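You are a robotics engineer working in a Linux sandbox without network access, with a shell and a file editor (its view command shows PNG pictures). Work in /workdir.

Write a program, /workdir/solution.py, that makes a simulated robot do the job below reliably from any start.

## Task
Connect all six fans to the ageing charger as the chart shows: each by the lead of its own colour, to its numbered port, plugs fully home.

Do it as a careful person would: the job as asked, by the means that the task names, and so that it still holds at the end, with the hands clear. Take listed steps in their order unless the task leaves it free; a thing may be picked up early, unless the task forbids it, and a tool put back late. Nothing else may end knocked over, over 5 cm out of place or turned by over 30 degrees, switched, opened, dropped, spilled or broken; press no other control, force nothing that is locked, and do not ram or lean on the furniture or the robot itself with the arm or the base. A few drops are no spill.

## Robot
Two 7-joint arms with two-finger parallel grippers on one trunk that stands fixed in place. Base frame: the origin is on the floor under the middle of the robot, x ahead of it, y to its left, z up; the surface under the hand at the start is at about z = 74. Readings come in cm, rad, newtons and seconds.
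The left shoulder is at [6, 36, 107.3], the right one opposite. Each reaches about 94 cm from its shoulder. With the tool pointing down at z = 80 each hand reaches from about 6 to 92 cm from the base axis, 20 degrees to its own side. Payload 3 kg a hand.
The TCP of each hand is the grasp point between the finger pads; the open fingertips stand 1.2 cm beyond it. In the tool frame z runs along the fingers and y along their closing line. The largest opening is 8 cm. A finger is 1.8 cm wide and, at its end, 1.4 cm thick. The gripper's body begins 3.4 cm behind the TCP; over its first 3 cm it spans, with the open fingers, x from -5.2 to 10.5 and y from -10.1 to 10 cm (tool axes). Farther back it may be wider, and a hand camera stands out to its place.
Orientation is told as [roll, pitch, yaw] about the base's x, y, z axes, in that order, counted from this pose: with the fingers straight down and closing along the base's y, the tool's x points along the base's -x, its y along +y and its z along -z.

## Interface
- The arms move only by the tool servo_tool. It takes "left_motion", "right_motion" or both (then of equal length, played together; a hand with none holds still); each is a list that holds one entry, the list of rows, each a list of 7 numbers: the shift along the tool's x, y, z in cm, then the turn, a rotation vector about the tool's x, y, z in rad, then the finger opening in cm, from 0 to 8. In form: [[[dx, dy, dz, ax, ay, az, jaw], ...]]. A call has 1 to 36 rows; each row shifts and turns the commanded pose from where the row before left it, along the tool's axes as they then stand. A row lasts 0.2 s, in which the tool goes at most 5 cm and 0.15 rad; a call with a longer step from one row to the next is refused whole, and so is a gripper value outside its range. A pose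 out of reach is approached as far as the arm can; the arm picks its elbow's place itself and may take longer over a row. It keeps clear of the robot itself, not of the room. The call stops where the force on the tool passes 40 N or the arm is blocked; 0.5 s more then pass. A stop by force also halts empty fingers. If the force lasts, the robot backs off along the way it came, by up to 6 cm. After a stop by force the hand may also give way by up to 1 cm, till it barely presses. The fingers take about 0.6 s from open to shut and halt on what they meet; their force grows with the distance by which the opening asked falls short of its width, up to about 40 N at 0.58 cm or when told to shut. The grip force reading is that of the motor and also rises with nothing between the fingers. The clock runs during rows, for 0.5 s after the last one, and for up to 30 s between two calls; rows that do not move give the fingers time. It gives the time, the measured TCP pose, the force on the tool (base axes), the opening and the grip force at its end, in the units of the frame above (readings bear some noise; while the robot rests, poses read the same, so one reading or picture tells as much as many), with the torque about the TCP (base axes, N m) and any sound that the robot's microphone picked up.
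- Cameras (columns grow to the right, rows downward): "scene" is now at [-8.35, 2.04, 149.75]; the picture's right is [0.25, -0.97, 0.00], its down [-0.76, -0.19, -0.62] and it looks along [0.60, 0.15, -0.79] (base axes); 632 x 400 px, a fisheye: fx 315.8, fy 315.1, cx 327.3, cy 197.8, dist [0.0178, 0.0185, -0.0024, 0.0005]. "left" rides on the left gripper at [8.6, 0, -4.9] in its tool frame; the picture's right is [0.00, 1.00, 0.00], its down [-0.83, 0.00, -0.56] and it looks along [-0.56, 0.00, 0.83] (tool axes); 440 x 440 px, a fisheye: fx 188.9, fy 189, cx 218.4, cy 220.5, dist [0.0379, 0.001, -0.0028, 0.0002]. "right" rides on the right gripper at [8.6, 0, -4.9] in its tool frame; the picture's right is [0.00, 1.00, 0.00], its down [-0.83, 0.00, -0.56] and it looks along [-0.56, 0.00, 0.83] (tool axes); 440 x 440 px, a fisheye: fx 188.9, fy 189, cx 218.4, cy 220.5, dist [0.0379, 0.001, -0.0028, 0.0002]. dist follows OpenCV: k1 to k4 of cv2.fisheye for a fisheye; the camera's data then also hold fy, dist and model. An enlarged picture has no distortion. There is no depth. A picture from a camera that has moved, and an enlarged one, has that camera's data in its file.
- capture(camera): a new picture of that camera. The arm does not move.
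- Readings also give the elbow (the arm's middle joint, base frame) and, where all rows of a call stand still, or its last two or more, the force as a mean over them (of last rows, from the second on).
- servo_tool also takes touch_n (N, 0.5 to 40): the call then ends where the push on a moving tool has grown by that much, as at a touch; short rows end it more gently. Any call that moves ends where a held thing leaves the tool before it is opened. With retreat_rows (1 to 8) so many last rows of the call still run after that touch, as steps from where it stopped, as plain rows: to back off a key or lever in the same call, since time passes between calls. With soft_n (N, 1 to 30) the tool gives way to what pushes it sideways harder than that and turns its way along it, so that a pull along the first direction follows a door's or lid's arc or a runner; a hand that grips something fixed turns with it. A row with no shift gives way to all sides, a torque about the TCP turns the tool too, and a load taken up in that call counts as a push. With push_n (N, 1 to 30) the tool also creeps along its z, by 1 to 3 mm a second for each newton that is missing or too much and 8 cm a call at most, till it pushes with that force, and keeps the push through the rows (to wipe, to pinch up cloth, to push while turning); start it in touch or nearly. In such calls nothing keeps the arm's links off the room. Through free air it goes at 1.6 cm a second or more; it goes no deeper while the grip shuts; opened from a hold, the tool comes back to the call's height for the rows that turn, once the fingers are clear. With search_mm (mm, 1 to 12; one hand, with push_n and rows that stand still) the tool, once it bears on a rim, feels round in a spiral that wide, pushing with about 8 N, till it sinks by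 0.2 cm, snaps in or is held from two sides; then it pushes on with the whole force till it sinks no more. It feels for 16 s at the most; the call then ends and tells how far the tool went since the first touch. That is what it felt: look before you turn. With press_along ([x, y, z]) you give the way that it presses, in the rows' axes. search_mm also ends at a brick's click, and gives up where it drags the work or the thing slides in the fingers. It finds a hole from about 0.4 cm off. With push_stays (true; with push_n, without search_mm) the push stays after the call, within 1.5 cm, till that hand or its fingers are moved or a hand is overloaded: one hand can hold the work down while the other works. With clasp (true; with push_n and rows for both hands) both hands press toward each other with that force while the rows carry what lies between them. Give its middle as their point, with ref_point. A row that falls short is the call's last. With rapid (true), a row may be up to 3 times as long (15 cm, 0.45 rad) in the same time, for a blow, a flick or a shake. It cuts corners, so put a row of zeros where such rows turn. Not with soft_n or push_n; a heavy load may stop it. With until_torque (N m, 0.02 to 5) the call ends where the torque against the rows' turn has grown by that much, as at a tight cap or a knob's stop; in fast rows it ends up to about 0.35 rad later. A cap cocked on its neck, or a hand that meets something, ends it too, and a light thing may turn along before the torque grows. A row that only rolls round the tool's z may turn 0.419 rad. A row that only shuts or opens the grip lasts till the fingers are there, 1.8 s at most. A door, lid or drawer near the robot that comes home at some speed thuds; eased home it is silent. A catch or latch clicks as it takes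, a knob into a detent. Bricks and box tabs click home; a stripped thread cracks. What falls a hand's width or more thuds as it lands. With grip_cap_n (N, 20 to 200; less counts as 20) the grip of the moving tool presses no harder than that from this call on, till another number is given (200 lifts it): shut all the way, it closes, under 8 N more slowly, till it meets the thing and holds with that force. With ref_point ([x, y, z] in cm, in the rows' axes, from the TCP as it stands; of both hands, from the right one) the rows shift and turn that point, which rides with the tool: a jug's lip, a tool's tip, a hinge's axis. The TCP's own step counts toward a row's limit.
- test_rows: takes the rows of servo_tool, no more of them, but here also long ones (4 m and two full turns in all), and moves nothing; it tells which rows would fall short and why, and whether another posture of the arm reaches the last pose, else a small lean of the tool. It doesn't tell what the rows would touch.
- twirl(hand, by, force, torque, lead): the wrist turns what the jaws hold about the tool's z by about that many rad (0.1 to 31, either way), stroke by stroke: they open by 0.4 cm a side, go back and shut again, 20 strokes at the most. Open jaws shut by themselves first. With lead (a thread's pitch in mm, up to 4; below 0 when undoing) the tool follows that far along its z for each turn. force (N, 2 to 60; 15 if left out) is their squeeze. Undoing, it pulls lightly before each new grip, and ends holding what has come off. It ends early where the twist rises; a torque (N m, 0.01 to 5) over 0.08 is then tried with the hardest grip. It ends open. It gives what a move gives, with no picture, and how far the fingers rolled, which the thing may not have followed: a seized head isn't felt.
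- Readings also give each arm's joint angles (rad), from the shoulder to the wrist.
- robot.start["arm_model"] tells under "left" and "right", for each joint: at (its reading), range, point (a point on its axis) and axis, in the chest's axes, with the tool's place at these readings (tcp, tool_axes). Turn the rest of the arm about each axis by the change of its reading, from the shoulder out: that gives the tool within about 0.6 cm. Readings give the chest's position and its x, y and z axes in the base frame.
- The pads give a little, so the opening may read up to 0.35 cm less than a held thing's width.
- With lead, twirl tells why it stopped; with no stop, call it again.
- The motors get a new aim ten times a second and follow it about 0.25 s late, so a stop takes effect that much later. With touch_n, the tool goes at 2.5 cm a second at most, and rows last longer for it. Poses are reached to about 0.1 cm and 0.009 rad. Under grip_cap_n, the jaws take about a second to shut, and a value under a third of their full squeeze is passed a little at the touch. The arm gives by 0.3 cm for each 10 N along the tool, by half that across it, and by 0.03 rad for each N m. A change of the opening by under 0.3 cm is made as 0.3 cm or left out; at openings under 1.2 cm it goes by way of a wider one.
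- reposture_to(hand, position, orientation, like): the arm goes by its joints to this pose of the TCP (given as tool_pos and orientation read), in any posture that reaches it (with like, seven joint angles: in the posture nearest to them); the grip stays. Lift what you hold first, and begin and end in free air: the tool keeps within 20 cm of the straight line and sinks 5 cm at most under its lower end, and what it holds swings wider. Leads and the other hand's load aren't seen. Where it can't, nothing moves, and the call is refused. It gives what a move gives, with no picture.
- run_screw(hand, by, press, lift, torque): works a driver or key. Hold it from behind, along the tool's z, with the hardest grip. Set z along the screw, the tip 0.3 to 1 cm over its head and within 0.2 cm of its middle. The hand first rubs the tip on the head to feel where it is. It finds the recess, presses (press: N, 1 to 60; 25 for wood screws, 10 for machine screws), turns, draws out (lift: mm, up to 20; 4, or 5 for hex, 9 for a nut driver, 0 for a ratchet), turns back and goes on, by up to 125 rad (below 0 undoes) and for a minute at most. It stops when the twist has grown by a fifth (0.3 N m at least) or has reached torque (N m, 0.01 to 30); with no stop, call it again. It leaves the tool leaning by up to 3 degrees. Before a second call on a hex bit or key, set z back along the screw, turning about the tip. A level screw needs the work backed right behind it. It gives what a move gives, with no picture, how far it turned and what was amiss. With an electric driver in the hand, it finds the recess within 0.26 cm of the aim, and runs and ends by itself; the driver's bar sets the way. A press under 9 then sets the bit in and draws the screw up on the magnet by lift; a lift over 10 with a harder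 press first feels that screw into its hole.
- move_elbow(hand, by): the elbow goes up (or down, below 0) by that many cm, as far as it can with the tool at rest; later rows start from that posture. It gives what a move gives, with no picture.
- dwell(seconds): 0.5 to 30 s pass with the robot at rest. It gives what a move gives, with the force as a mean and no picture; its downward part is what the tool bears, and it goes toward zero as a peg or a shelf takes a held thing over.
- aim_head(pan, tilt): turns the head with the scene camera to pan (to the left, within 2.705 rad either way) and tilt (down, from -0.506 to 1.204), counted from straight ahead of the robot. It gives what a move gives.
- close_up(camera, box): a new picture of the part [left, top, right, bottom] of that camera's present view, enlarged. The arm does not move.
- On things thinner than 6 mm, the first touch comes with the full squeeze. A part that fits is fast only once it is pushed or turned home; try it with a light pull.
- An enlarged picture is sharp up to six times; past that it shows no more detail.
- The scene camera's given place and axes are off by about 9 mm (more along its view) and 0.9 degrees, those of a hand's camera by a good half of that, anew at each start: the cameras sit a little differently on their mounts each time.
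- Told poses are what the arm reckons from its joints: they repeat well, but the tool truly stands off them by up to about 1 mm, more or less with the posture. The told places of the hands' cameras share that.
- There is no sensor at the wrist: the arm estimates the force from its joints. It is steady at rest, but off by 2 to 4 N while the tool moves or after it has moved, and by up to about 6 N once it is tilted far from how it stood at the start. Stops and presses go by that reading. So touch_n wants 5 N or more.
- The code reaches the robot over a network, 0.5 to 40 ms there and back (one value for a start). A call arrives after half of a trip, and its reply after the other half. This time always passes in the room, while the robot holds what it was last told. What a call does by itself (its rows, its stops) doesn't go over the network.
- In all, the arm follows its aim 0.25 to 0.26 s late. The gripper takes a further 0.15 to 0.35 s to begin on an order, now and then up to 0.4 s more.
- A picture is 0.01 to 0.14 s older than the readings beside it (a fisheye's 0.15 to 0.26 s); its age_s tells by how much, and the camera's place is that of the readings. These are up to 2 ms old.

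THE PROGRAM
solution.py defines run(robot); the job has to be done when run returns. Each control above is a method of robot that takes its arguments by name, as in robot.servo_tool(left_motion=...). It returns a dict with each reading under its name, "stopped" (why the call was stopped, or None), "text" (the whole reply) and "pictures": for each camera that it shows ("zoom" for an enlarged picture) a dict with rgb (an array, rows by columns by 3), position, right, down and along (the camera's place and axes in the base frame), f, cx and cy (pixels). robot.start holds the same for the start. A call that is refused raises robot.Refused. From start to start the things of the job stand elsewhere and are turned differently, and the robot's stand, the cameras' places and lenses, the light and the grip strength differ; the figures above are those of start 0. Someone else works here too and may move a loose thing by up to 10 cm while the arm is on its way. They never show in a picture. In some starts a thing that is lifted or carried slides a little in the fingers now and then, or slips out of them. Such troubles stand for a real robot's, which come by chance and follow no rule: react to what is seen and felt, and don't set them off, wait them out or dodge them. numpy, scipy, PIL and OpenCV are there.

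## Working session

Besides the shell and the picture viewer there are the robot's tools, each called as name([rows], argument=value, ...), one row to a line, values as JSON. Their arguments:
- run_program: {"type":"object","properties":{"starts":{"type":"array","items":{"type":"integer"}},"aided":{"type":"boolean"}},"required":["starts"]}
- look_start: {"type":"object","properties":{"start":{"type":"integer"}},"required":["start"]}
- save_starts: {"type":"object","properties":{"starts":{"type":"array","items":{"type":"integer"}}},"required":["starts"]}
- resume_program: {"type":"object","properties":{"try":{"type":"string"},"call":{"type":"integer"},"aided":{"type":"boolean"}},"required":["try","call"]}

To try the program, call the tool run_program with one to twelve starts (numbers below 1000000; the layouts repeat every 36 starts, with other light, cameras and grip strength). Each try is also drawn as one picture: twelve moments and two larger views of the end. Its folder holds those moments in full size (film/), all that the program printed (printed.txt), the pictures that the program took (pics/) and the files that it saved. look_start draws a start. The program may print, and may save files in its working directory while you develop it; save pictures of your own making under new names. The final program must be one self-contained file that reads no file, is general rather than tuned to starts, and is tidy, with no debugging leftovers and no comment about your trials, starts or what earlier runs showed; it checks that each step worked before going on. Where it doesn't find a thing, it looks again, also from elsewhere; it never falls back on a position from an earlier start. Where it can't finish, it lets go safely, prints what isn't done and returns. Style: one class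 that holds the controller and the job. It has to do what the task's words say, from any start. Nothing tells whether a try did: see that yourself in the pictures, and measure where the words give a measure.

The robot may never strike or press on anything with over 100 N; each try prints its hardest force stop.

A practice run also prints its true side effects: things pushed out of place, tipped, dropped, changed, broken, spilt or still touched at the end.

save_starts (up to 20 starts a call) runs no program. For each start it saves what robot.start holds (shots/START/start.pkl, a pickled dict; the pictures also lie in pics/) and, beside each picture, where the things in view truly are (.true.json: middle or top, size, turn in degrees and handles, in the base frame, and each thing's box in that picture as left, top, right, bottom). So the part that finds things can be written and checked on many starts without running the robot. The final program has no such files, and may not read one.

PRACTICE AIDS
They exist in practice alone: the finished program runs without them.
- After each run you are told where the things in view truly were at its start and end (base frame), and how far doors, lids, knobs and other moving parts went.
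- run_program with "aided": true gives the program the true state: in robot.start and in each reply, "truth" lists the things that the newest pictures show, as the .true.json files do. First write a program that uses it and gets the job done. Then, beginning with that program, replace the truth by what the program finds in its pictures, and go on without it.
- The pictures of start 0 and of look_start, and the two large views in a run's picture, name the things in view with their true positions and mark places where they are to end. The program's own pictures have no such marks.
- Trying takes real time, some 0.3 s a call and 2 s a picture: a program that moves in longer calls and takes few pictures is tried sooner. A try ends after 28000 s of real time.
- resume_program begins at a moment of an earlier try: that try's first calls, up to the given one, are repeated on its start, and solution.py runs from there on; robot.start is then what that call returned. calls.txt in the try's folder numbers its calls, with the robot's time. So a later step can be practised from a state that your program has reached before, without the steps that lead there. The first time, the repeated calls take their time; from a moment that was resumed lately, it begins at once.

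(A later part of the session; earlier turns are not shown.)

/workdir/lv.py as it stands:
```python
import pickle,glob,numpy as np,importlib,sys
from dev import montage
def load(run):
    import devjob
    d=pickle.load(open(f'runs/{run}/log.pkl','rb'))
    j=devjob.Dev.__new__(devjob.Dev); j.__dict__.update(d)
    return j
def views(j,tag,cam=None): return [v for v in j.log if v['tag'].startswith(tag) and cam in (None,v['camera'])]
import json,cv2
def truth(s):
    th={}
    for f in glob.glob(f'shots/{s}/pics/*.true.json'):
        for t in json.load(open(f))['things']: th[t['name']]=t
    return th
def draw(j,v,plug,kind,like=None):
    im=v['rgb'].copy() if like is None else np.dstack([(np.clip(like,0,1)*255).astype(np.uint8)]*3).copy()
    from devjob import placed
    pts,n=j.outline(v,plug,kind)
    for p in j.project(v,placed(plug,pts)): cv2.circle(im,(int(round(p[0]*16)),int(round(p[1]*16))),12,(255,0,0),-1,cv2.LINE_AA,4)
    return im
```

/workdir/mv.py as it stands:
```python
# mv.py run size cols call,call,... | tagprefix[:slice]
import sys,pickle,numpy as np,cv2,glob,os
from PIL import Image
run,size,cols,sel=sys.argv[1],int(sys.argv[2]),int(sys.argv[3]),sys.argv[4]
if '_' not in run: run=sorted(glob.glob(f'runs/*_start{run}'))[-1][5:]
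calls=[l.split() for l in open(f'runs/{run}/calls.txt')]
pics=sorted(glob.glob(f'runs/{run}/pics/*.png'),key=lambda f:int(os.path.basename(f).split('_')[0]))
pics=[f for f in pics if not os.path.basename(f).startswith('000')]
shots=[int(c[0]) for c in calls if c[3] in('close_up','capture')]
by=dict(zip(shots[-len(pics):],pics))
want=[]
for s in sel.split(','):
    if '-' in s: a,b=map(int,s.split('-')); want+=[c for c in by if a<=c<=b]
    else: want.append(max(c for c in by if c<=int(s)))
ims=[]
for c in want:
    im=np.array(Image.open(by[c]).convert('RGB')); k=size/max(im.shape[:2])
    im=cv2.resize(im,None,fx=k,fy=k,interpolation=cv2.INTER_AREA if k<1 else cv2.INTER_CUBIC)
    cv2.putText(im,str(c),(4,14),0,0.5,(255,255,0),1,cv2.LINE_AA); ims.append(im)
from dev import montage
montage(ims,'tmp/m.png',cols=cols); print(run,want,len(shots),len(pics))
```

```bash
cd /workdir && cat brief.py; cat tmp/g2.py
```

```text
# brief.py run : one line per attempt
import sys,re,glob
ALL='-a' in sys.argv
def show(cur):
    t=' '.join(cur)
    if t and (ALL or re.search(r'FAIL|\+|lay|\[|seat|NOMOUTH|down',t) or not t.endswith('ok')): print(t)
for run in [a for a in sys.argv[1:] if a!='-a']:
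    if '_' not in run: run=sorted(glob.glob(f'runs/*_start{run}'))[-1][5:]
    print('##',run); cur=[]
    def num(t): return [float(x) for x in re.findall(r"-?\d+\.\d*(?:e-?\d+)?",t)]
    def f(t,idx,d=2):
        v=num(t); return ' '.join(f"{v[i]:.{d}f}" for i in idx if i<len(v))
    for l in open(f'runs/{run}/notes.txt'):
        w=l.split()
        if len(w)<3 or not w[1].startswith('#'): continue
        k=w[2]; rest=' '.join(w[3:]).replace('np.float64','').replace('np.','')
        if k=='=====':
            show(cur)
            cur=[w[1],re.sub(r"[(),'\d.]",'',rest).strip().replace('narrow','N').replace('wide','W')]
        elif k=='inspect': cur.append(f"{w[5][0].upper()} s{f(rest,[0])} @{f(rest,[1,2,3],1)} rpy {f(rest,[4,5,6],1)}")
        elif k=='grip': cur.append(f"| g {f(rest,[0,1,2],1)}{'' if 'True' in rest else ' INDIRECT'}"+(f" skew{f(rest,[6],1)}" if len(num(rest))>6 and abs(num(rest)[6])>.1 else ''))
        elif k=='entry': cur+=[] if rest=='None' else [f"entry {f(rest,[0,1],1)}"]
        elif k=='down': cur+=[f"down {f(rest,[3,4,5])}"] if max(abs(x) for x in num(rest)[3:])>0.12 else []
        elif k=='took': cur.append(f"w{f(rest,[0])}")
        elif k=='held': cur.append(f"| h s{f(rest,[0])} {f(rest,[2,4])} rpy {f(rest,[5,6,7])}")
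        elif k=='mouth': cur+=['NOMOUTH'] if rest=='None' else []
        elif k=='push': cur.append((f"{f(rest,[2])}{' snap' if 'snap' in rest else ''}]" if cur[-1].startswith('[press') and not cur[-1].endswith(']') else f"| p {f(rest,[0,2])} {f(rest,[1],0)}N "+('ok' if 'snap' in rest else 'FAIL')))
        elif k=='pressing': cur.append(f"[press {w[3][2:5]}{w[4][1]}")
        elif k=='step': pass
        elif k=='unhook': cur+=[f'unhook{f(rest,[0],1)}'] if abs(num(rest)[0])>0.1 else []
        elif k=='press': cur.append(f"[press {w[3][2:5]}{w[4][1]} {f(rest,[0])}{' snap' if 'snap' in rest else ''}]")
        elif k=='harder': cur.append('+')
        elif k=='anchor': cur.append(f"anchor {f(rest,[0,1,2],0)}{' tangled' if 'True' in rest else ''}")
        elif k=='lay': cur.append(f"| lay {f(rest,[0,1,3],1)}")
        elif k=='seat':
            v=num(rest)
            if v[0]<0.7 or abs(v[1])>0.14 or max(abs(v[5]),abs(v[6]))>0.125: cur.append(f"\n     {w[1]} seat {w[3][2:-2]} {w[4][1]} s{f(rest,[0,1,2,3,5,6])}")
        elif k in('calibrate','fans'): pass
        else: cur.append(f"[{w[1]} {k} {rest[:70]}]".replace('stopped stopped in','stop'))
    show(cur)
from lv import *
from devjob import *
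import sys,time
run=sys.argv[1]; calls=[int(c) for c in sys.argv[2].split(',')]
if '_' not in run: run=sorted(glob.glob(f'runs/*_start{run}'))[-1][5:]
j=load(run); j.note=lambda *a:print(*a)
if not hasattr(j,'shoulders'): j.shoulders={'left':np.array([6,36,107.3]),'right':np.array([6,-36,107.3])}
j.barred=collections.defaultdict(list)
top=[];bot=[];S=380
for n,c in enumerate(calls):
    i=[k for k,v in enumerate(j.log) if v['call']==c][0]
    vs=j.log[i-2:i+1]; key=vs[2].get('key') or tuple(vs[2]['tag'].split()[:2]); j.bench=vs[0]['bench']; j.seated=vs[2].get('seated',set())
    for v in vs: j.read_table(v)
    if 'plug' in vs[2]: plug=vs[2]['plug']
    else:
        mid=j.on_plane(vs[0],np.array(vs[0]['rgb'].shape[1::-1])/2,j.bench[:3,3],j.bench[:3,2])
        j.plugs[key]=pose(*mid); j.spot_near(vs[0],key,7.5); plug,sh=j.fit_lying(vs,j.plugs[key],key)
    j.plugs[key]=plug
    t=time.time(); course,others=j.surroundings(vs,key); t1=time.time()
    g=j.choose_grip(vs[0]['camera'],key,course,others); print(c,key,'time',round(t1-t,2),round(time.time()-t1,2))
    lev=pose(*plug[:2,3],TABLE_Z,yaw=angles(plug)[2]); o=placed(inverse(lev),others)
    im=np.full((S,S,3),255,np.uint8); k=S/13.5
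    P=lambda q:(int((q[1]+6.75)*k),int((q[0]+8.5)*k))
    cm=cv2.applyColorMap(np.arange(256,dtype=np.uint8)[None],cv2.COLORMAP_TURBO)[0,:,::-1]
    for q in o[np.argsort(o[:,2])]: cv2.circle(im,P(q),2,tuple(int(x) for x in cm[int(np.clip(q[2]/5*255,0,255))]),-1)
    for z in range(6): cv2.putText(im,str(z),(5+z*14,S-5),0,.5,tuple(int(x) for x in cm[int(z/5*255)]),2)
    def rect(T,xs,ys,col):
        p=placed(inverse(lev)@T,[[xs[0],ys[0],0],[xs[1],ys[0],0],[xs[1],ys[1],0],[xs[0],ys[1],0]]); cv2.polylines(im,[np.array([P(q) for q in p])],True,col,1)
    L,W,H=PLUG_SIZE[key[1]]; rect(plug,(-L/2,L/2),(-W/2,W/2),(0,0,0))
    for p in course: cv2.drawMarker(im,P(placed(inverse(lev),p[:3,3])),(0,0,0),0,8)
    if g:
        name,target,op,direct=g
        rect(target,(-.9,.9),(op/2,op/2+1.4),(255,0,255)); rect(target,(-.9,.9),(-op/2,-op/2-1.4),(255,0,255))
        over=pose(z=max(0.5, plug[2,3]+H/2 + FINGER_TIP + 0.2 - target[2, 3])) @ target
        e=j.way_in(over,op,others)
        if e is not None: rect(e,(-.9,.9),(-1.4,1.4),(0,160,0))
        cv2.putText(im,f"{c} {name} {direct}",(4,14),0,.45,(0,0,0),1)
    near=(np.abs(o[:,0]+1)<2)&(np.abs(o[:,1])<3)
    if near.any(): print('  heights near',np.percentile(o[near,2],[5,25,50,75,95]))
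    r=vs[0]['rgb']; q=S/max(r.shape[:2]); top.append(cv2.resize(r,None,fx=q,fy=q)); bot.append(im)
montage(top+bot,'tmp/m.png',cols=len(calls))
```

```bash
cd /workdir && python3 mv.py 029_start48 520 3 405,428,433,437,439,445
```

```text
029_start48 [405, 411, 432, 436, 438, 444] 249 249
```

View /workdir/tmp/m.png

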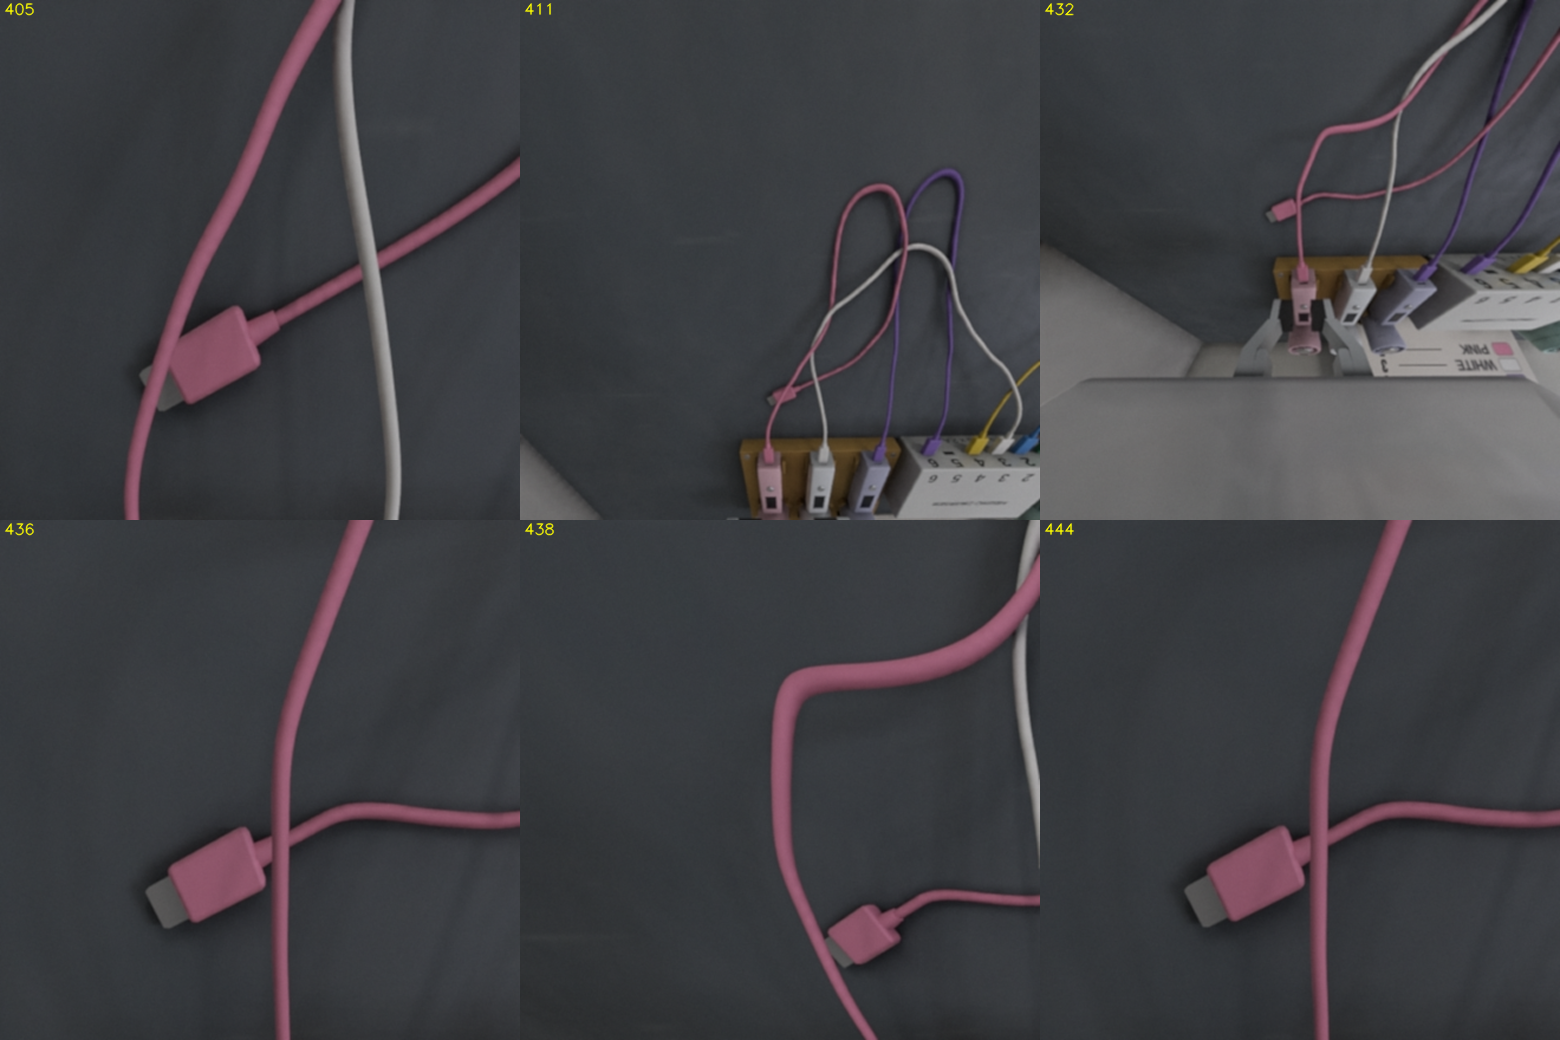

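View /workdir/runs/029_start46/film.png

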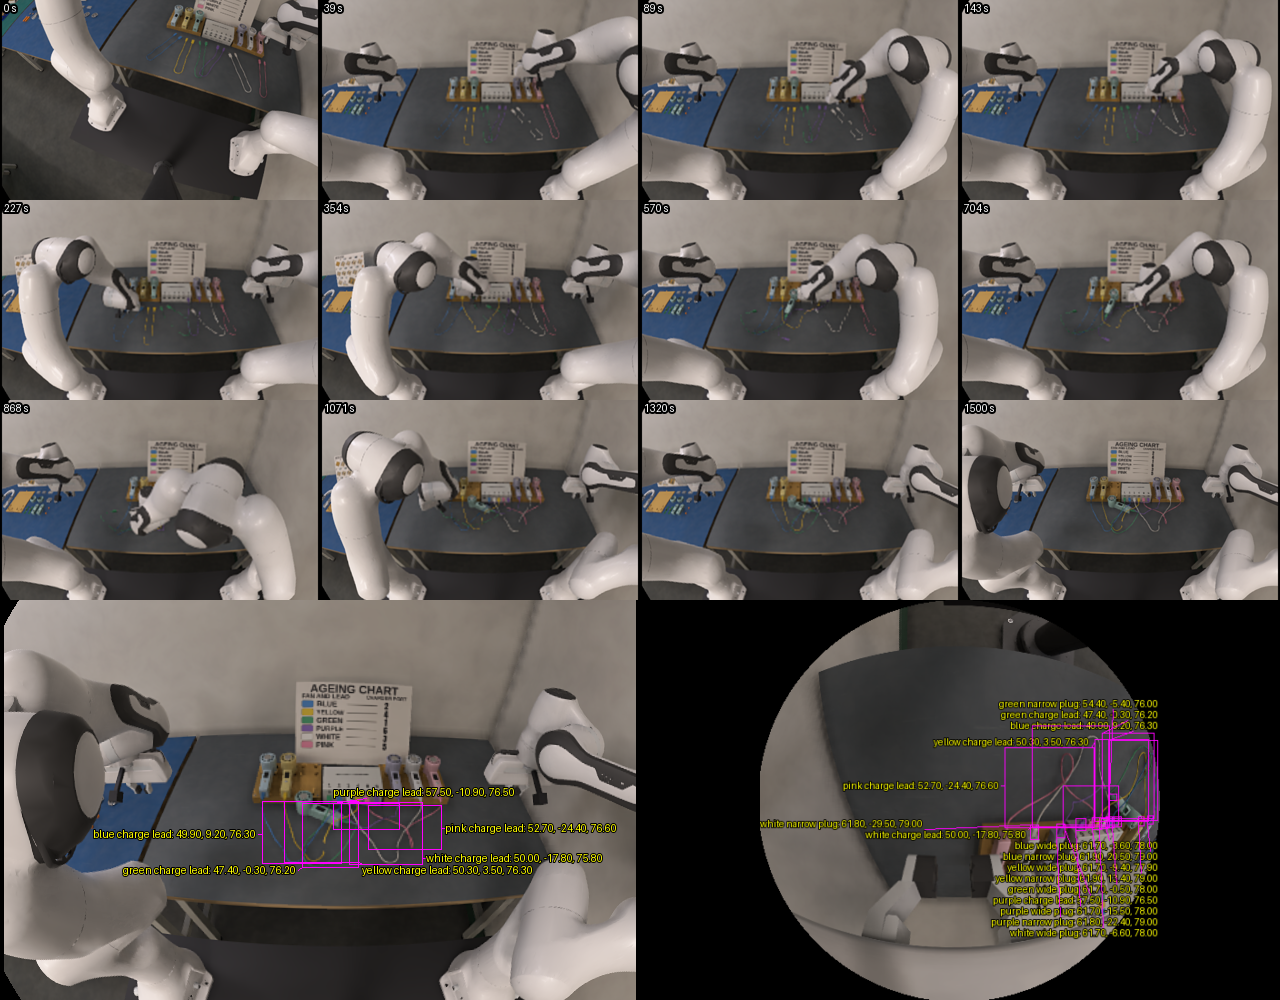

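```bash
cd /workdir && python3 brief.py -a 46 | cut -c1-260 | head -22; awk '{n=substr($2,2)+0; if (n>=268 && n<=330) print}' runs/029_start46/notes.txt | cut -c1-200; sed -n 272,312p runs/029_start46/calls.txt | cut -c1-150
```

```text
## 029_start46
#29 pink N R s1.00 @-3.5 -34.6 0.3 rpy 0.0 0.0 0.1 | g -0.0 -0.8 0.1 w1.08 | h s1.00 0.76 -0.99 rpy -0.00 -0.02 0.00 | p 0.26 0.25 13N ok
#56 white N R s0.89 @-5.8 -13.8 0.4 rpy -0.0 -0.0 0.5 | g 0.3 -0.8 0.1 skew-0.1 w1.08 | h s0.90 0.72 -0.96 rpy 0.00 -0.02 -0.00 | p 0.26 0.26 14N ok
#82 purple N R s1.00 @-4.9 -5.7 0.4 rpy 0.0 0.0 -0.2 | g -0.0 -0.8 0.1 w1.08 | h s1.00 0.79 -0.98 rpy 0.00 -0.01 0.00 | p 0.22 0.22 12N ok
#108 purple W R s1.00 @-4.4 -1.8 0.4 rpy 0.0 0.0 -0.2 | g 0.2 -1.4 0.1 w1.52 | h s0.97 1.51 -0.92 rpy 0.01 -0.01 -0.01 | p -0.73 -0.73 6N FAIL | h s1.00 1.53 -1.00 rpy 0.01 0.06 -0.01 | p -0.78 -0.78 10N FAIL | h s1.00 1.55 -1.00 rpy 0.00 0.06 -0.01 | p 0.10 0
#150 blue N L s0.99 @-4.1 25.6 0.4 rpy 0.1 0.0 -0.4 | g 2.1 -1.8 0.1 INDIRECT anchor -22 34 18 w1.08 | lay -8.8 31.8 -0.2
#171 blue N L s1.00 @-6.6 31.6 0.4 rpy -0.0 -0.0 -0.4 | g -0.0 -0.8 0.1 w1.08 | h s1.00 0.71 -0.97 rpy -0.00 -0.00 0.00 | p 0.18 0.18 16N ok
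#196 yellow N L s1.00 @-6.1 17.8 0.3 rpy -0.0 -0.0 -0.0 | g -0.0 -0.8 0.1 w1.12 | h s0.94 0.85 -1.00 rpy 0.00 -0.01 0.00 | p 0.26 0.26 14N ok
#221 yellow W L s0.99 @-6.3 13.8 0.4 rpy 0.0 0.0 -0.0 | g -0.0 -1.1 0.1 w1.52 | h s0.96 1.10 -0.84 rpy -0.00 -0.01 -0.00 | p 0.04 0.04 16N ok
#247 green N L s1.00 @-5.5 9.4 0.3 rpy 0.0 -0.0 0.2 | g -0.0 -0.8 0.1 w1.08 | h s1.00 0.76 -1.05 rpy -0.00 -0.01 0.00 | p 0.22 0.22 12N ok
#272 green W L s1.00 @-4.1 4.7 0.4 rpy 0.0 0.0 1.2 | g 4.2 -7.0 0.2 INDIRECT skew-0.7 anchor -18 -4 18 entry -0.5 0.0 w0.19 | lay -15.0 6.5 -0.2 [#294 stop row 10 touch 7]
#297 green W [#300 heard pop] [#306 heard thud] 
     #318 seat purple w s1.00 -0.12 0.07 -0.12 0.06 -0.26
#329 white W R s0.89 @-7.9 -10.4 0.4 rpy -0.1 0.0 0.5 | g -0.0 -1.8 0.1 w1.52 | h s1.00 1.70 -0.89 rpy 0.00 -0.01 0.01 | p -0.57 -0.57 6N FAIL | h s1.00 1.71 -0.95 rpy 0.00 0.04 0.01 | p -0.82 -0.82 5N FAIL | h s0.97 1.72 -0.95 rpy 0.00 0.04 0.01 | p -0.72 -0.
#373 white W R s0.89 @-8.3 -10.3 0.4 rpy 0.0 0.0 0.5 | g 2.0 -0.5 0.1 INDIRECT anchor -24 -21 18 w1.52 | lay -11.6 -8.1 0.8 [#390 stop row 10 touch 7]
#393 white W R s0.83 @-11.6 -7.6 0.4 rpy -0.0 0.0 0.8 | g -0.0 -1.8 0.1 w1.52 | h s0.94 1.76 -0.90 rpy 0.00 -0.01 0.02 [#417 stop row 4 ( LIMIT None] | p -0.44 -0.03 28N FAIL [press whiw 0.08 snap]
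#431 pink W R s0.93 @-3.8 -30.6 0.4 rpy -0.1 0.0 -0.0 | g 3.3 -4.0 0.1 INDIRECT anchor -22 -35 18 entry 0.5 -1.0 down 0.01 -0.02 0.21 w0.19 unhook-4.5 | lay -11.2 -27.4 0.4 [#454 stop row 1 ( right hand): the held thing left the tool; the comm]
#457 pink W R s0.84 @-5.7 -31.0 0.9 rpy -1.5 0.1 -0.3 | g 2.4 -1.2 0.3 INDIRECT anchor -22 -24 18 tangled entry 0.0 0.0 [#477 stop row 3 ( touch 7] down -0.02 -0.07 1.22
#480 pink W R s0.87 @-5.6 -31.0 0.8 rpy 1.5 0.0 -0.3 | g 3.2 -3.0 0.5 INDIRECT anchor -22 -24 18 tangled entry -0.0 0.0 w0.19 | lay -10.0 -40.5 -0.4
#504 pink W R s1.00 @-6.8 -41.9 0.6 rpy 0.0 0.2 -0.4 | g -0.0 -1.8 0.6 down 0.01 -0.12 -0.01 w1.52 | h s1.00 1.80 -0.87 rpy -0.00 -0.02 0.01 | p -0.87 -0.87 17N FAIL | h s1.00 1.80 -0.87 rpy -0.00 -0.02 0.01 | p -0.37 -0.14 31N FAIL [press pinw 0.08 snap]
#551 purple N R s0.99 @-28.0 16.9 0.4 rpy -0.0 -0.0 -1.9 | g 4.3 -7.0 0.1 INDIRECT skew-1.3 anchor -20 22 10 down 0.04 -0.07 0.21
#568 purple N R s0.95 @-29.6 18.9 0.3 rpy -0.1 -0.0 -2.3 | g 4.0 -5.0 0.1 INDIRECT skew-0.8 anchor -20 22 11 w0.25 | lay -27.6 17.0 0.3
354 #268 step 0.35 [-0.151 -0.012 -0.048] 0.006 [-12.5  -1.2  -0.2] False
355 #269 step 0.6 [0.218 0.038 0.046] -0.01 [-9.1 -0.7 -0.8] True
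355 #269 push [np.float64(0.21854049095809808), np.float64(12.499474448819651)] [0.218 0.038 0.046] [-9.1 -0.7 -0.8] snap
358 #272 ===== ('green', 'wide') 129.89 139.58
366 #280 inspect ('green', 'wide') left 1.0 [-4.127  4.738  0.407] [0.013 0.01  1.153]
366 #280 grip (np.float64(4.24), -7.0, np.float64(0.19), np.float64(1.98), False, array([-0.003, -0.016, -0.734]))
370 #282 anchor [-18.5  -4. ] 17.75 False
370 #282 entry [-0.5  0. ]
380 #290 down [ 0.025 -0.015  0.019] [-0.043  0.014  0.054]
381 #291 took 0.19 [ 7.101  0.669 -1.022]
381 #291 unhook 0.0
383 #292 lay [-14.981   6.48    1.4  ] -0.235
388 #294 stopped stopped in row 10  touch 7
391 #297 ===== ('green', 'wide') 133.1 139.58
397 #300 heard pop
410 #306 heard thud
412 #309 seat ('blue', 'narrow') 1.0 [ 0.079 -0.046  0.055] [-0.005 -0.029 -0.018]
412 #309 seat ('yellow', 'narrow') 1.0 [ 0.064 -0.018 -0.079] [ 0.032 -0.047  0.009]
423 #318 seat ('yellow', 'wide') 1.0 [ 0.091 -0.024 -0.082] [ 0.001  0.006 -0.007]
423 #318 seat ('purple', 'wide') 1.0 [-0.123  0.071 -0.119] [-0.015  0.055 -0.261]
428 #322 seat ('white', 'narrow') 1.0 [ 0.042 -0.076 -0.055] [0.024 0.014 0.004]
428 #322 seat ('pink', 'narrow') 1.0 [0.11  0.024 0.008] [0.001 0.007 0.003]
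435 #329 ===== ('white', 'wide') 139.12 139.51
272 357.8 s servo_tool
273 360.0 s servo_tool
274 360.0 s close_up
275 361.8 s servo_tool
276 361.8 s close_up
277 364.0 s servo_tool
278 364.0 s close_up
279 366.4 s servo_tool
280 366.4 s close_up
281 369.8 s servo_tool
282 369.8 s close_up
283 371.4 s servo_tool
284 372.9 s servo_tool
285 373.9 s servo_tool
286 375.0 s servo_tool
287 376.1 s servo_tool
288 377.0 s servo_tool
289 378.1 s servo_tool
290 379.8 s servo_tool
291 380.9 s servo_tool
292 382.7 s servo_tool
293 385.6 s servo_tool
294 388.2 s servo_tool
295 389.4 s servo_tool
296 390.3 s servo_tool
297 391.4 s servo_tool
298 393.7 s servo_tool
299 393.7 s close_up
300 397.1 s servo_tool
301 400.9 s servo_tool
302 400.9 s close_up
303 402.9 s servo_tool
304 402.9 s close_up
305 406.1 s servo_tool
306 409.6 s servo_tool
307 409.6 s close_up
308 411.6 s servo_tool
309 411.6 s close_up
310 413.9 s servo_tool
311 413.9 s close_up
312 416.0 s servo_tool
```

```bash
cd /workdir && python3 mv.py 029_start46 400 4 274-312
```

```text
029_start46 [274, 276, 278, 280, 282, 299, 302, 304, 307, 309, 311] 343 343
```

View /workdir/tmp/m.png

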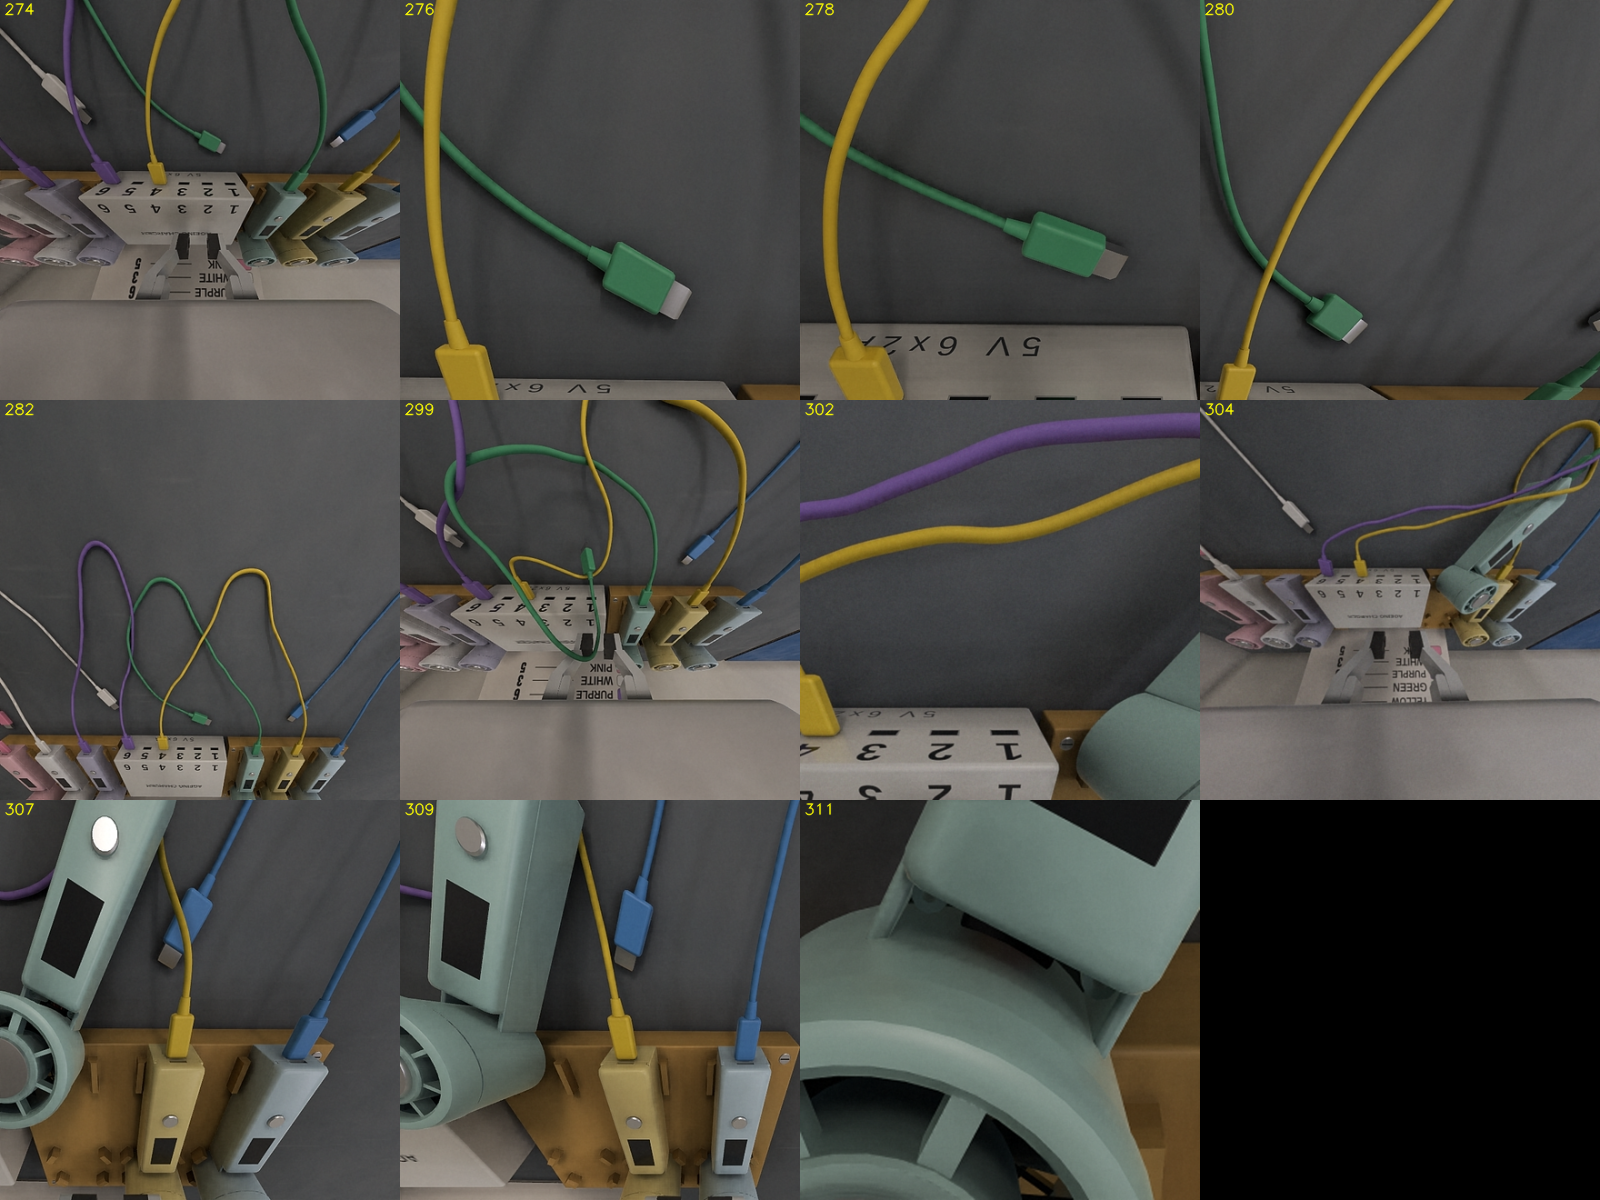

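```bash
cd /workdir && python3 brief.py $(ls runs | grep -E "^02[6-9]_") | grep -E "^##|INDIRECT" | grep -vE "g  INDIRECT" | sed -E 's/anchor [-0-9 ]+( tangled)?//; s/rpy //; s/\[#[0-9]+ stop row 10 touch 7\]//' | cut -c1-150
```

```text
## 026_start13
#224 yellow W R s1.00 @-12.4 13.9 0.4 -0.0 0.0 0.2 | g 2.8 -0.5 0.4 INDIRECT w1.48 | lay -15.8 3.4 -1.0 
#398 white W L s0.76 @-11.2 -13.4 0.4 0.0 0.0 0.3 | g 4.1 -3.0 0.1 INDIRECT skew-0.1 entry -0.5 -2.0 w0.26 | lay -13.2 -6.3 1.1
#421 white W L s0.76 @-11.9 -3.1 0.4 0.0 -0.0 1.1 | g 2.9 0.9 0.4 INDIRECT entry 0.5 -0.0 down 0.05 -0.04 0.25 w1.48 | lay -16.2 1.3 1.2 [#443 stop ro
#469 white N R s0.83 @-10.8 -4.9 0.4 -0.9 -0.0 0.5 | g 2.0 -0.5 0.1 INDIRECT  entry 1.0 1.5 [#488 stop row 5 ( touch 7] down 0.12 -0.15 0.60
## 026_start3
## 026_start6
#242 blue W L s0.94 @-5.7 22.0 0.4 0.0 0.0 0.1 | g 2.8 -0.5 0.4 INDIRECT entry 0.0 1.5 w1.48 | lay -7.5 25.7 0.1 [#264 stop row 9 ( touch 7]
#289 pink W R s0.99 @-5.4 -26.3 0.4 0.0 0.0 -0.3 | g 3.2 -1.2 0.4 INDIRECT skew0.1 entry -0.0 0.0 w1.48 | lay -9.0 -31.7 -0.4 
## 026_start9
#281 blue W L s1.00 @-4.6 25.5 0.4 0.0 0.0 0.1 | g 3.2 -1.2 0.4 INDIRECT skew-0.1 entry 0.0 -0.0 w1.47 | lay -9.0 31.9 0.3 
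#329 blue W L s0.90 @-7.1 32.5 0.3 0.0 -0.0 0.4 | g 2.1 -1.2 0.1 INDIRECT entry 0.5 2.5 w1.50 | lay -9.0 27.5 -0.6
## 027_start10
#115 blue N L s1.00 @-4.2 25.5 0.4 -0.0 0.0 -0.4 | g 2.1 -1.8 0.1 INDIRECT w1.08 | lay -8.8 31.3 -0.2 
#135 blue N L s1.00 @-6.8 31.1 0.4 -0.0 -0.0 -0.3 | g 2.1 0.9 0.1 INDIRECT w1.09 | lay -6.1 38.1 0.1
#217 green W L s1.00 @-4.5 4.7 0.4 0.0 0.0 0.9 | g 3.9 -7.0 0.1 INDIRECT skew-0.4 entry -0.5 0.0 w0.20 | lay -14.7 4.2 0.1
#263 blue N L s1.00 @-7.0 38.0 0.4 -0.0 -0.0 0.1 | g 2.1 0.9 0.1 INDIRECT w1.10 | lay -6.1 31.3 -0.2
#282 blue N L s1.00 @-7.0 31.5 0.4 -0.0 -0.0 -0.2 | g 2.1 0.9 0.1 INDIRECT w1.08 | lay -6.2 26.6 -0.4
#331 pink W R s0.95 @-3.8 -30.5 0.5 0.0 0.0 0.0 | g 3.4 -5.0 0.1 INDIRECT skew-0.2 entry 1.0 -1.5 [#349 stop row 6 ( touch 7] down -0.07 0.01 0.26 [#3
#353 pink W R s0.94 @-3.7 -30.5 0.4 -0.0 0.0 -0.1 | g 3.4 -5.0 0.1 INDIRECT skew-0.2 entry 1.0 -1.5 w0.18 | lay -13.2 -33.5 -1.0
#402 pink W R s0.93 @-8.2 -37.7 0.5 0.0 0.1 -0.9 | g 2.0 -0.5 0.3 INDIRECT w1.52 | lay -11.4 -38.4 -1.1
#465 blue W L s0.91 @-5.9 22.0 0.4 -0.0 0.0 -0.5 | g 3.2 -3.0 0.1 INDIRECT [#478 stop row 6 ( touch 7] w0.20 | lay -10.3 27.1 -0.2
#484 blue W L s1.00 @-6.7 26.4 0.4 -0.1 0.0 0.0 | g 2.8 -0.5 0.4 INDIRECT entry 0.0 -0.0 w1.48 | lay -7.5 25.9 -0.2 
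## 027_start11
#272 yellow W L s0.95 @-6.3 15.6 0.4 -0.0 0.0 -0.6 | g 3.2 -3.0 0.1 INDIRECT entry -0.5 0.0 w0.18 | lay -15.2 7.6 -1.2
#384 yellow W R s1.00 @-3.6 -1.9 0.9 0.0 0.4 -0.3 | g 3.2 -3.0 1.6 INDIRECT entry 0.5 -0.5
#405 yellow W R s0.99 @-3.9 -2.0 0.8 -0.0 0.3 -0.3 | g 3.4 -5.0 1.7 INDIRECT skew-0.3 entry -1.5 0.0
#426 yellow W R s1.00 @-3.9 -2.1 0.7 -0.0 0.3 -0.4 | g 3.6 -7.0 1.5 INDIRECT skew-0.6 w0.20 | lay -13.2 3.4 -1.1
#469 yellow W R s1.00 @-7.2 -2.2 0.5 0.0 0.1 -0.7 | g 2.3 -0.5 0.2 INDIRECT skew0.2 entry 0.0 0.0 w1.52 | lay -7.4 -2.0 -0.3
#577 yellow W L s0.98 @-10.6 -3.1 0.5 -0.0 0.0 -1.3 | g 2.3 -0.5 0.2 INDIRECT skew0.1 w1.52 | lay -7.4 -2.0 -0.3 
## 027_start12
#226 blue W L s0.90 @-6.5 24.5 0.5 0.0 0.1 0.5 | g 2.4 -1.8 0.4 INDIRECT skew-0.1 entry 0.0 -0.0 w1.48 | lay -8.9 17.6 -0.5 
#275 blue W L s0.86 @-6.5 17.8 0.4 0.0 0.0 0.4 | g 3.1 -0.5 0.4 INDIRECT skew-0.1 entry -1.5 1.5 w1.49 | lay -11.5 21.8 0.9 
#330 pink W R s0.86 @-7.1 -26.3 0.4 -0.0 0.0 -1.2 | g 4.2 -7.0 0.1 INDIRECT skew0.5 w0.19 | lay -17.3 -25.4 -0.1 [#347 heard pop] [#347 stop row 10 LI
#519 blue W R s1.00 @-2.2 4.2 0.6 0.0 0.1 -0.2 | g 3.3 -4.0 0.6 INDIRECT skew0.2 entry 0.0 -0.5
#540 blue W R s1.00 @-2.2 4.2 0.5 -0.0 0.1 -0.2 | g 3.5 -6.0 0.5 INDIRECT entry 0.0 -0.5 w0.24 | lay -14.0 6.4 -0.4
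## 027_start14
#272 yellow W R s1.00 @-6.4 12.1 0.4 -0.0 0.0 0.2 | g 2.8 -0.5 0.4 INDIRECT entry 0.0 0.0 w1.48 | lay -11.7 3.4 -1.1
#334 pink W R s0.94 @-4.4 -22.6 0.4 -0.0 0.0 -0.7 | g 3.5 -6.0 0.1 INDIRECT entry -0.0 1.5 w0.18 | lay -14.7 -17.9 -0.8
#359 pink W R s0.86 @-8.0 -21.8 0.4 -0.0 0.0 -0.7 | g 2.7 -1.2 0.1 INDIRECT skew0.3 entry -0.5 -1.0 w1.52 | lay -8.2 -25.1 0.1
#385 pink W R s1.00 @-6.4 -24.8 0.4 0.0 0.0 -0.1 | g 2.8 -0.5 0.4 INDIRECT w1.48 | lay -7.5 -24.3 0.2 
#404 pink W R s0.97 @-6.5 -24.0 0.4 0.0 0.0 -0.0 | g 2.8 -0.5 0.4 INDIRECT w1.48 | lay -7.5 -23.9 0.3 
#482 yellow W R s0.85 @-3.0 -1.7 0.6 -0.0 0.2 -0.4 | g 3.2 -3.0 0.7 INDIRECT entry -0.0 -0.5 w0.18 | lay -23.0 1.7 -1.2
#506 yellow W R s0.97 @-20.4 -2.9 0.5 -0.0 0.0 -1.7 | g 2.7 -0.5 0.2 INDIRECT skew0.3 w1.52 | lay -25.2 -2.6 -0.9 
## 027_start16
#202 yellow W L s0.95 @-4.1 10.9 0.4 0.0 -0.0 1.0 | g 3.4 -5.0 0.1 INDIRECT skew-0.4 entry -0.5 -0.5 w0.20 | lay -11.9 2.9 -0.9
#378 pink W R s0.88 @-2.4 -4.3 0.4 0.0 0.0 0.3 | g 3.5 -6.0 0.3 INDIRECT entry 0.0 0.5 w0.24 | lay -13.8 -7.5 0.6 
#472 pink W R s0.87 @-2.4 -4.5 0.4 0.0 0.0 0.4 | g 3.5 -6.0 0.5 INDIRECT entry -0.0 1.0
#493 pink W R s0.85 @-2.4 -4.6 0.4 -0.1 0.0 0.4 | g 3.9 -4.0 0.1 INDIRECT skew-0.3 entry 0.0 1.0 w0.20 | lay -11.3 -6.0 0.2
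## 027_start17
#209 purple N R s0.99 @-5.8 -6.5 0.4 0.1 0.1 -0.4 | g 3.3 -4.0 0.1 INDIRECT w0.27 | lay -11.4 -12.6 -0.3
#229 purple N R s0.94 @-7.5 -14.9 0.4 0.0 0.1 -0.8 | g 3.3 -4.0 0.4 INDIRECT skew0.1 w0.24 | lay -11.6 -6.9 0.2 
#270 purple N R s1.00 @-6.3 -7.8 0.5 0.0 0.1 -0.4 | g 3.3 -4.0 0.2 INDIRECT skew0.2 entry -0.5 -0.0 w0.27 | lay -11.4 -11.1 -0.2
#315 yellow W L s0.91 @-7.4 17.7 0.4 0.0 0.0 0.6 | g 2.7 -1.8 0.1 INDIRECT skew-0.3 entry 0.0 0.5 w1.54 | lay -10.6 19.9 0.2
#341 yellow W L s0.91 @-7.8 20.5 0.4 0.0 0.0 0.8 | g 2.7 -1.8 0.1 INDIRECT skew-0.3 entry 0.0 -0.5 w1.54 | lay -8.8 17.9 -0.4
#367 yellow W L s0.93 @-5.7 17.7 0.4 0.1 -0.0 0.3 | g 2.9 -1.2 0.4 INDIRECT entry 0.0 0.0 w1.49 | lay -8.2 17.9 0.3
#394 yellow W L s1.00 @-6.7 18.5 0.4 -0.0 0.0 0.5 | g 3.2 -1.2 0.4 INDIRECT skew-0.1 entry 0.0 0.0 w1.49 | lay -8.2 18.0 0.1 
#495 purple N R s1.00 @-8.4 -16.4 0.4 0.0 0.0 -1.5 | g 3.6 -7.0 0.1 INDIRECT skew0.9 entry -0.0 0.5 [#512 stop row 6 ( touch 7] down 0.12 0.09 0.48
#515 yellow W L s1.00 @-6.5 18.3 0.4 0.0 0.0 0.5 | g 2.9 -1.2 0.4 INDIRECT w1.49 | lay -8.2 18.0 0.2 
#535 yellow W L s1.00 @-6.6 18.5 0.4 -0.0 0.0 0.5 | g 3.1 -0.5 0.4 INDIRECT skew-0.1 entry 0.0 -0.0 w1.49 | lay -7.5 18.1 0.1 
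#561 purple N R s1.00 @-8.4 -16.4 0.4 0.0 0.0 -1.5 | g 4.0 -5.0 0.1 INDIRECT skew1.0 w0.22 | lay -12.5 -14.7 0.5
#602 yellow W L s0.99 @-6.5 18.3 0.4 -0.0 0.0 0.4 | g 2.9 -1.2 0.4 INDIRECT w1.49 | lay -8.2 18.0 0.2 
#622 yellow W L s1.00 @-6.7 18.4 0.4 0.0 0.0 0.5 | g 3.1 -0.5 0.4 INDIRECT skew-0.1 entry 0.0 0.0 w1.49 | lay -7.5 18.1 0.1 
#648 yellow W L s0.97 @-6.5 18.3 0.4 -0.0 0.0 0.4 | g 2.9 -1.2 0.4 INDIRECT w1.49 | lay -8.2 18.0 0.2 
#667 yellow W L s1.00 @-6.6 18.3 0.4 0.0 0.0 0.5 | g 2.9 -1.2 0.4 INDIRECT w1.49 | lay -8.2 18.0 0.2 
#686 yellow W L s1.00 @-6.7 18.3 0.4 -0.0 0.0 0.5 | g 2.9 -1.2 0.4 INDIRECT w1.49 | lay -8.2 18.0 0.2  [press grew 0.04] [press bluw 0.05]
#792 pink W R s0.98 @-2.6 -4.2 0.7 -0.0 0.2 0.3 | g 3.3 -4.0 1.2 INDIRECT skew0.1 entry 0.5 0.5 [#810 TROUBLE Traceback (most recent call last):] [#81
## 028_start11
#182 blue W L s0.97 @-14.5 22.3 0.4 0.0 0.0 -0.2 | g 2.8 -0.5 0.4 INDIRECT w1.50 | lay -10.7 26.7 -0.4 
## 028_start14
#328 pink W R s0.97 @-4.4 -22.6 0.4 0.0 0.0 -0.7 | g 3.3 -1.8 0.1 INDIRECT skew0.6 entry 0.0 -2.0 w0.41 | lay -8.8 -23.8 0.1
## 028_start16
#235 yellow W L s0.95 @-4.2 10.8 0.4 0.0 0.0 1.0 | g 3.4 -5.0 0.1 INDIRECT skew-0.4 entry -0.5 -0.5 w0.20 unhook-4.5 | lay -11.9 2.5 -0.9
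#342 white W R s0.96 @-7.8 -15.5 0.4 -0.0 0.0 -0.1 | g 2.0 -0.5 0.1 INDIRECT entry -0.0 -1.0 w1.52 | lay -7.5 -19.0 0.0
## 028_start17
#131 blue W L s1.00 @-17.3 20.6 0.4 0.0 0.0 0.4 | g 2.8 -0.5 0.4 INDIRECT w1.49 | lay -13.4 27.2 0.6 
#218 purple N R s1.00 @-5.3 -7.3 0.4 -0.1 0.0 -0.2 | g 3.6 -7.0 0.1 INDIRECT skew0.1 entry -0.0 -0.5 [#235 stop row 6 ( touch 7] down 0.01 0.03 0.28
#239 purple N R s1.00 @-5.3 -7.3 0.4 0.0 0.0 -0.1 | g 5.4 -3.0 0.1 INDIRECT entry 0.0 -0.5 w0.16 | lay -9.9 -14.6 -0.5
## 029_start36
#239 white N R s0.89 @-4.8 -20.1 0.4 0.0 -0.0 0.6 | g 3.4 -5.0 0.1 INDIRECT entry -0.0 -0.5 w0.18 | lay -14.8 -20.9 1.1 
## 029_start37
#192 white W L s0.94 @-15.5 -5.7 0.4 0.0 0.0 -0.1 | g 2.8 -0.5 0.4 INDIRECT w1.46 | lay -19.9 -14.7 -0.7
## 029_start39
## 029_start46
#150 blue N L s0.99 @-4.1 25.6 0.4 0.1 0.0 -0.4 | g 2.1 -1.8 0.1 INDIRECT w1.08 | lay -8.8 31.8 -0.2
#272 green W L s1.00 @-4.1 4.7 0.4 0.0 0.0 1.2 | g 4.2 -7.0 0.2 INDIRECT skew-0.7 entry -0.5 0.0 w0.19 | lay -15.0 6.5 -0.2 
#373 white W R s0.89 @-8.3 -10.3 0.4 0.0 0.0 0.5 | g 2.0 -0.5 0.1 INDIRECT w1.52 | lay -11.6 -8.1 0.8 
#431 pink W R s0.93 @-3.8 -30.6 0.4 -0.1 0.0 -0.0 | g 3.3 -4.0 0.1 INDIRECT entry 0.5 -1.0 down 0.01 -0.02 0.21 w0.19 unhook-4.5 | lay -11.2 -27.4 0.4
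#457 pink W R s0.84 @-5.7 -31.0 0.9 -1.5 0.1 -0.3 | g 2.4 -1.2 0.3 INDIRECT  entry 0.0 0.0 [#477 stop row 3 ( touch 7] down -0.02 -0.07 1.22
#480 pink W R s0.87 @-5.6 -31.0 0.8 1.5 0.0 -0.3 | g 3.2 -3.0 0.5 INDIRECT  entry -0.0 0.0 w0.19 | lay -10.0 -40.5 -0.4
#551 purple N R s0.99 @-28.0 16.9 0.4 -0.0 -0.0 -1.9 | g 4.3 -7.0 0.1 INDIRECT skew-1.3 down 0.04 -0.07 0.21
#568 purple N R s0.95 @-29.6 18.9 0.3 -0.1 -0.0 -2.3 | g 4.0 -5.0 0.1 INDIRECT skew-0.8 w0.25 | lay -27.6 17.0 0.3
#590 purple N R s0.95 @-23.1 20.5 1.0 1.0 -0.0 0.3 | g 2.1 -1.2 0.4 INDIRECT  w0.65 | lay -11.7 3.8 -1.0
#639 green N R s0.94 @-12.8 15.4 1.7 0.0 -0.3 -0.0 | g 2.8 0.9 1.7 INDIRECT entry -1.0 1.0
#779 green N L s0.68 @-8.6 35.7 1.2 1.1 0.0 0.5 | g 3.2 -3.0 0.7 INDIRECT  w0.19 | lay -9.8 40.4 0.6
## 029_start48
#264 blue W L s0.95 @-6.5 24.4 0.5 -0.0 0.1 0.5 | g 2.7 -1.2 0.4 INDIRECT skew-0.3 entry 0.0 0.0 w1.48 | lay -8.1 31.7 0.2 
#320 blue W L s0.99 @-6.4 31.9 0.6 0.0 0.2 0.7 | g 2.6 -0.5 0.4 INDIRECT skew-0.3 w1.51 | lay -10.5 36.6 0.6 
#400 pink W R s0.87 @-7.1 -26.3 0.4 -0.0 0.0 -1.1 | g 3.3 -1.2 0.1 INDIRECT skew0.6 entry -0.0 0.5 w0.42 unhook-3.8 | lay -11.0 -29.3 -0.0
## 029_start49
#132 white N R s0.94 @-9.8 -15.5 0.4 0.0 0.1 -0.2 | g 2.8 0.9 0.1 INDIRECT skew-0.3 entry 0.5 -1.0 w1.12 | lay -7.6 -20.0 -0.2
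#234 yellow W L s1.00 @-12.4 13.9 0.4 -0.0 0.0 0.2 | g 2.8 -0.5 0.4 INDIRECT w1.50 | lay -9.7 18.3 -0.2
```

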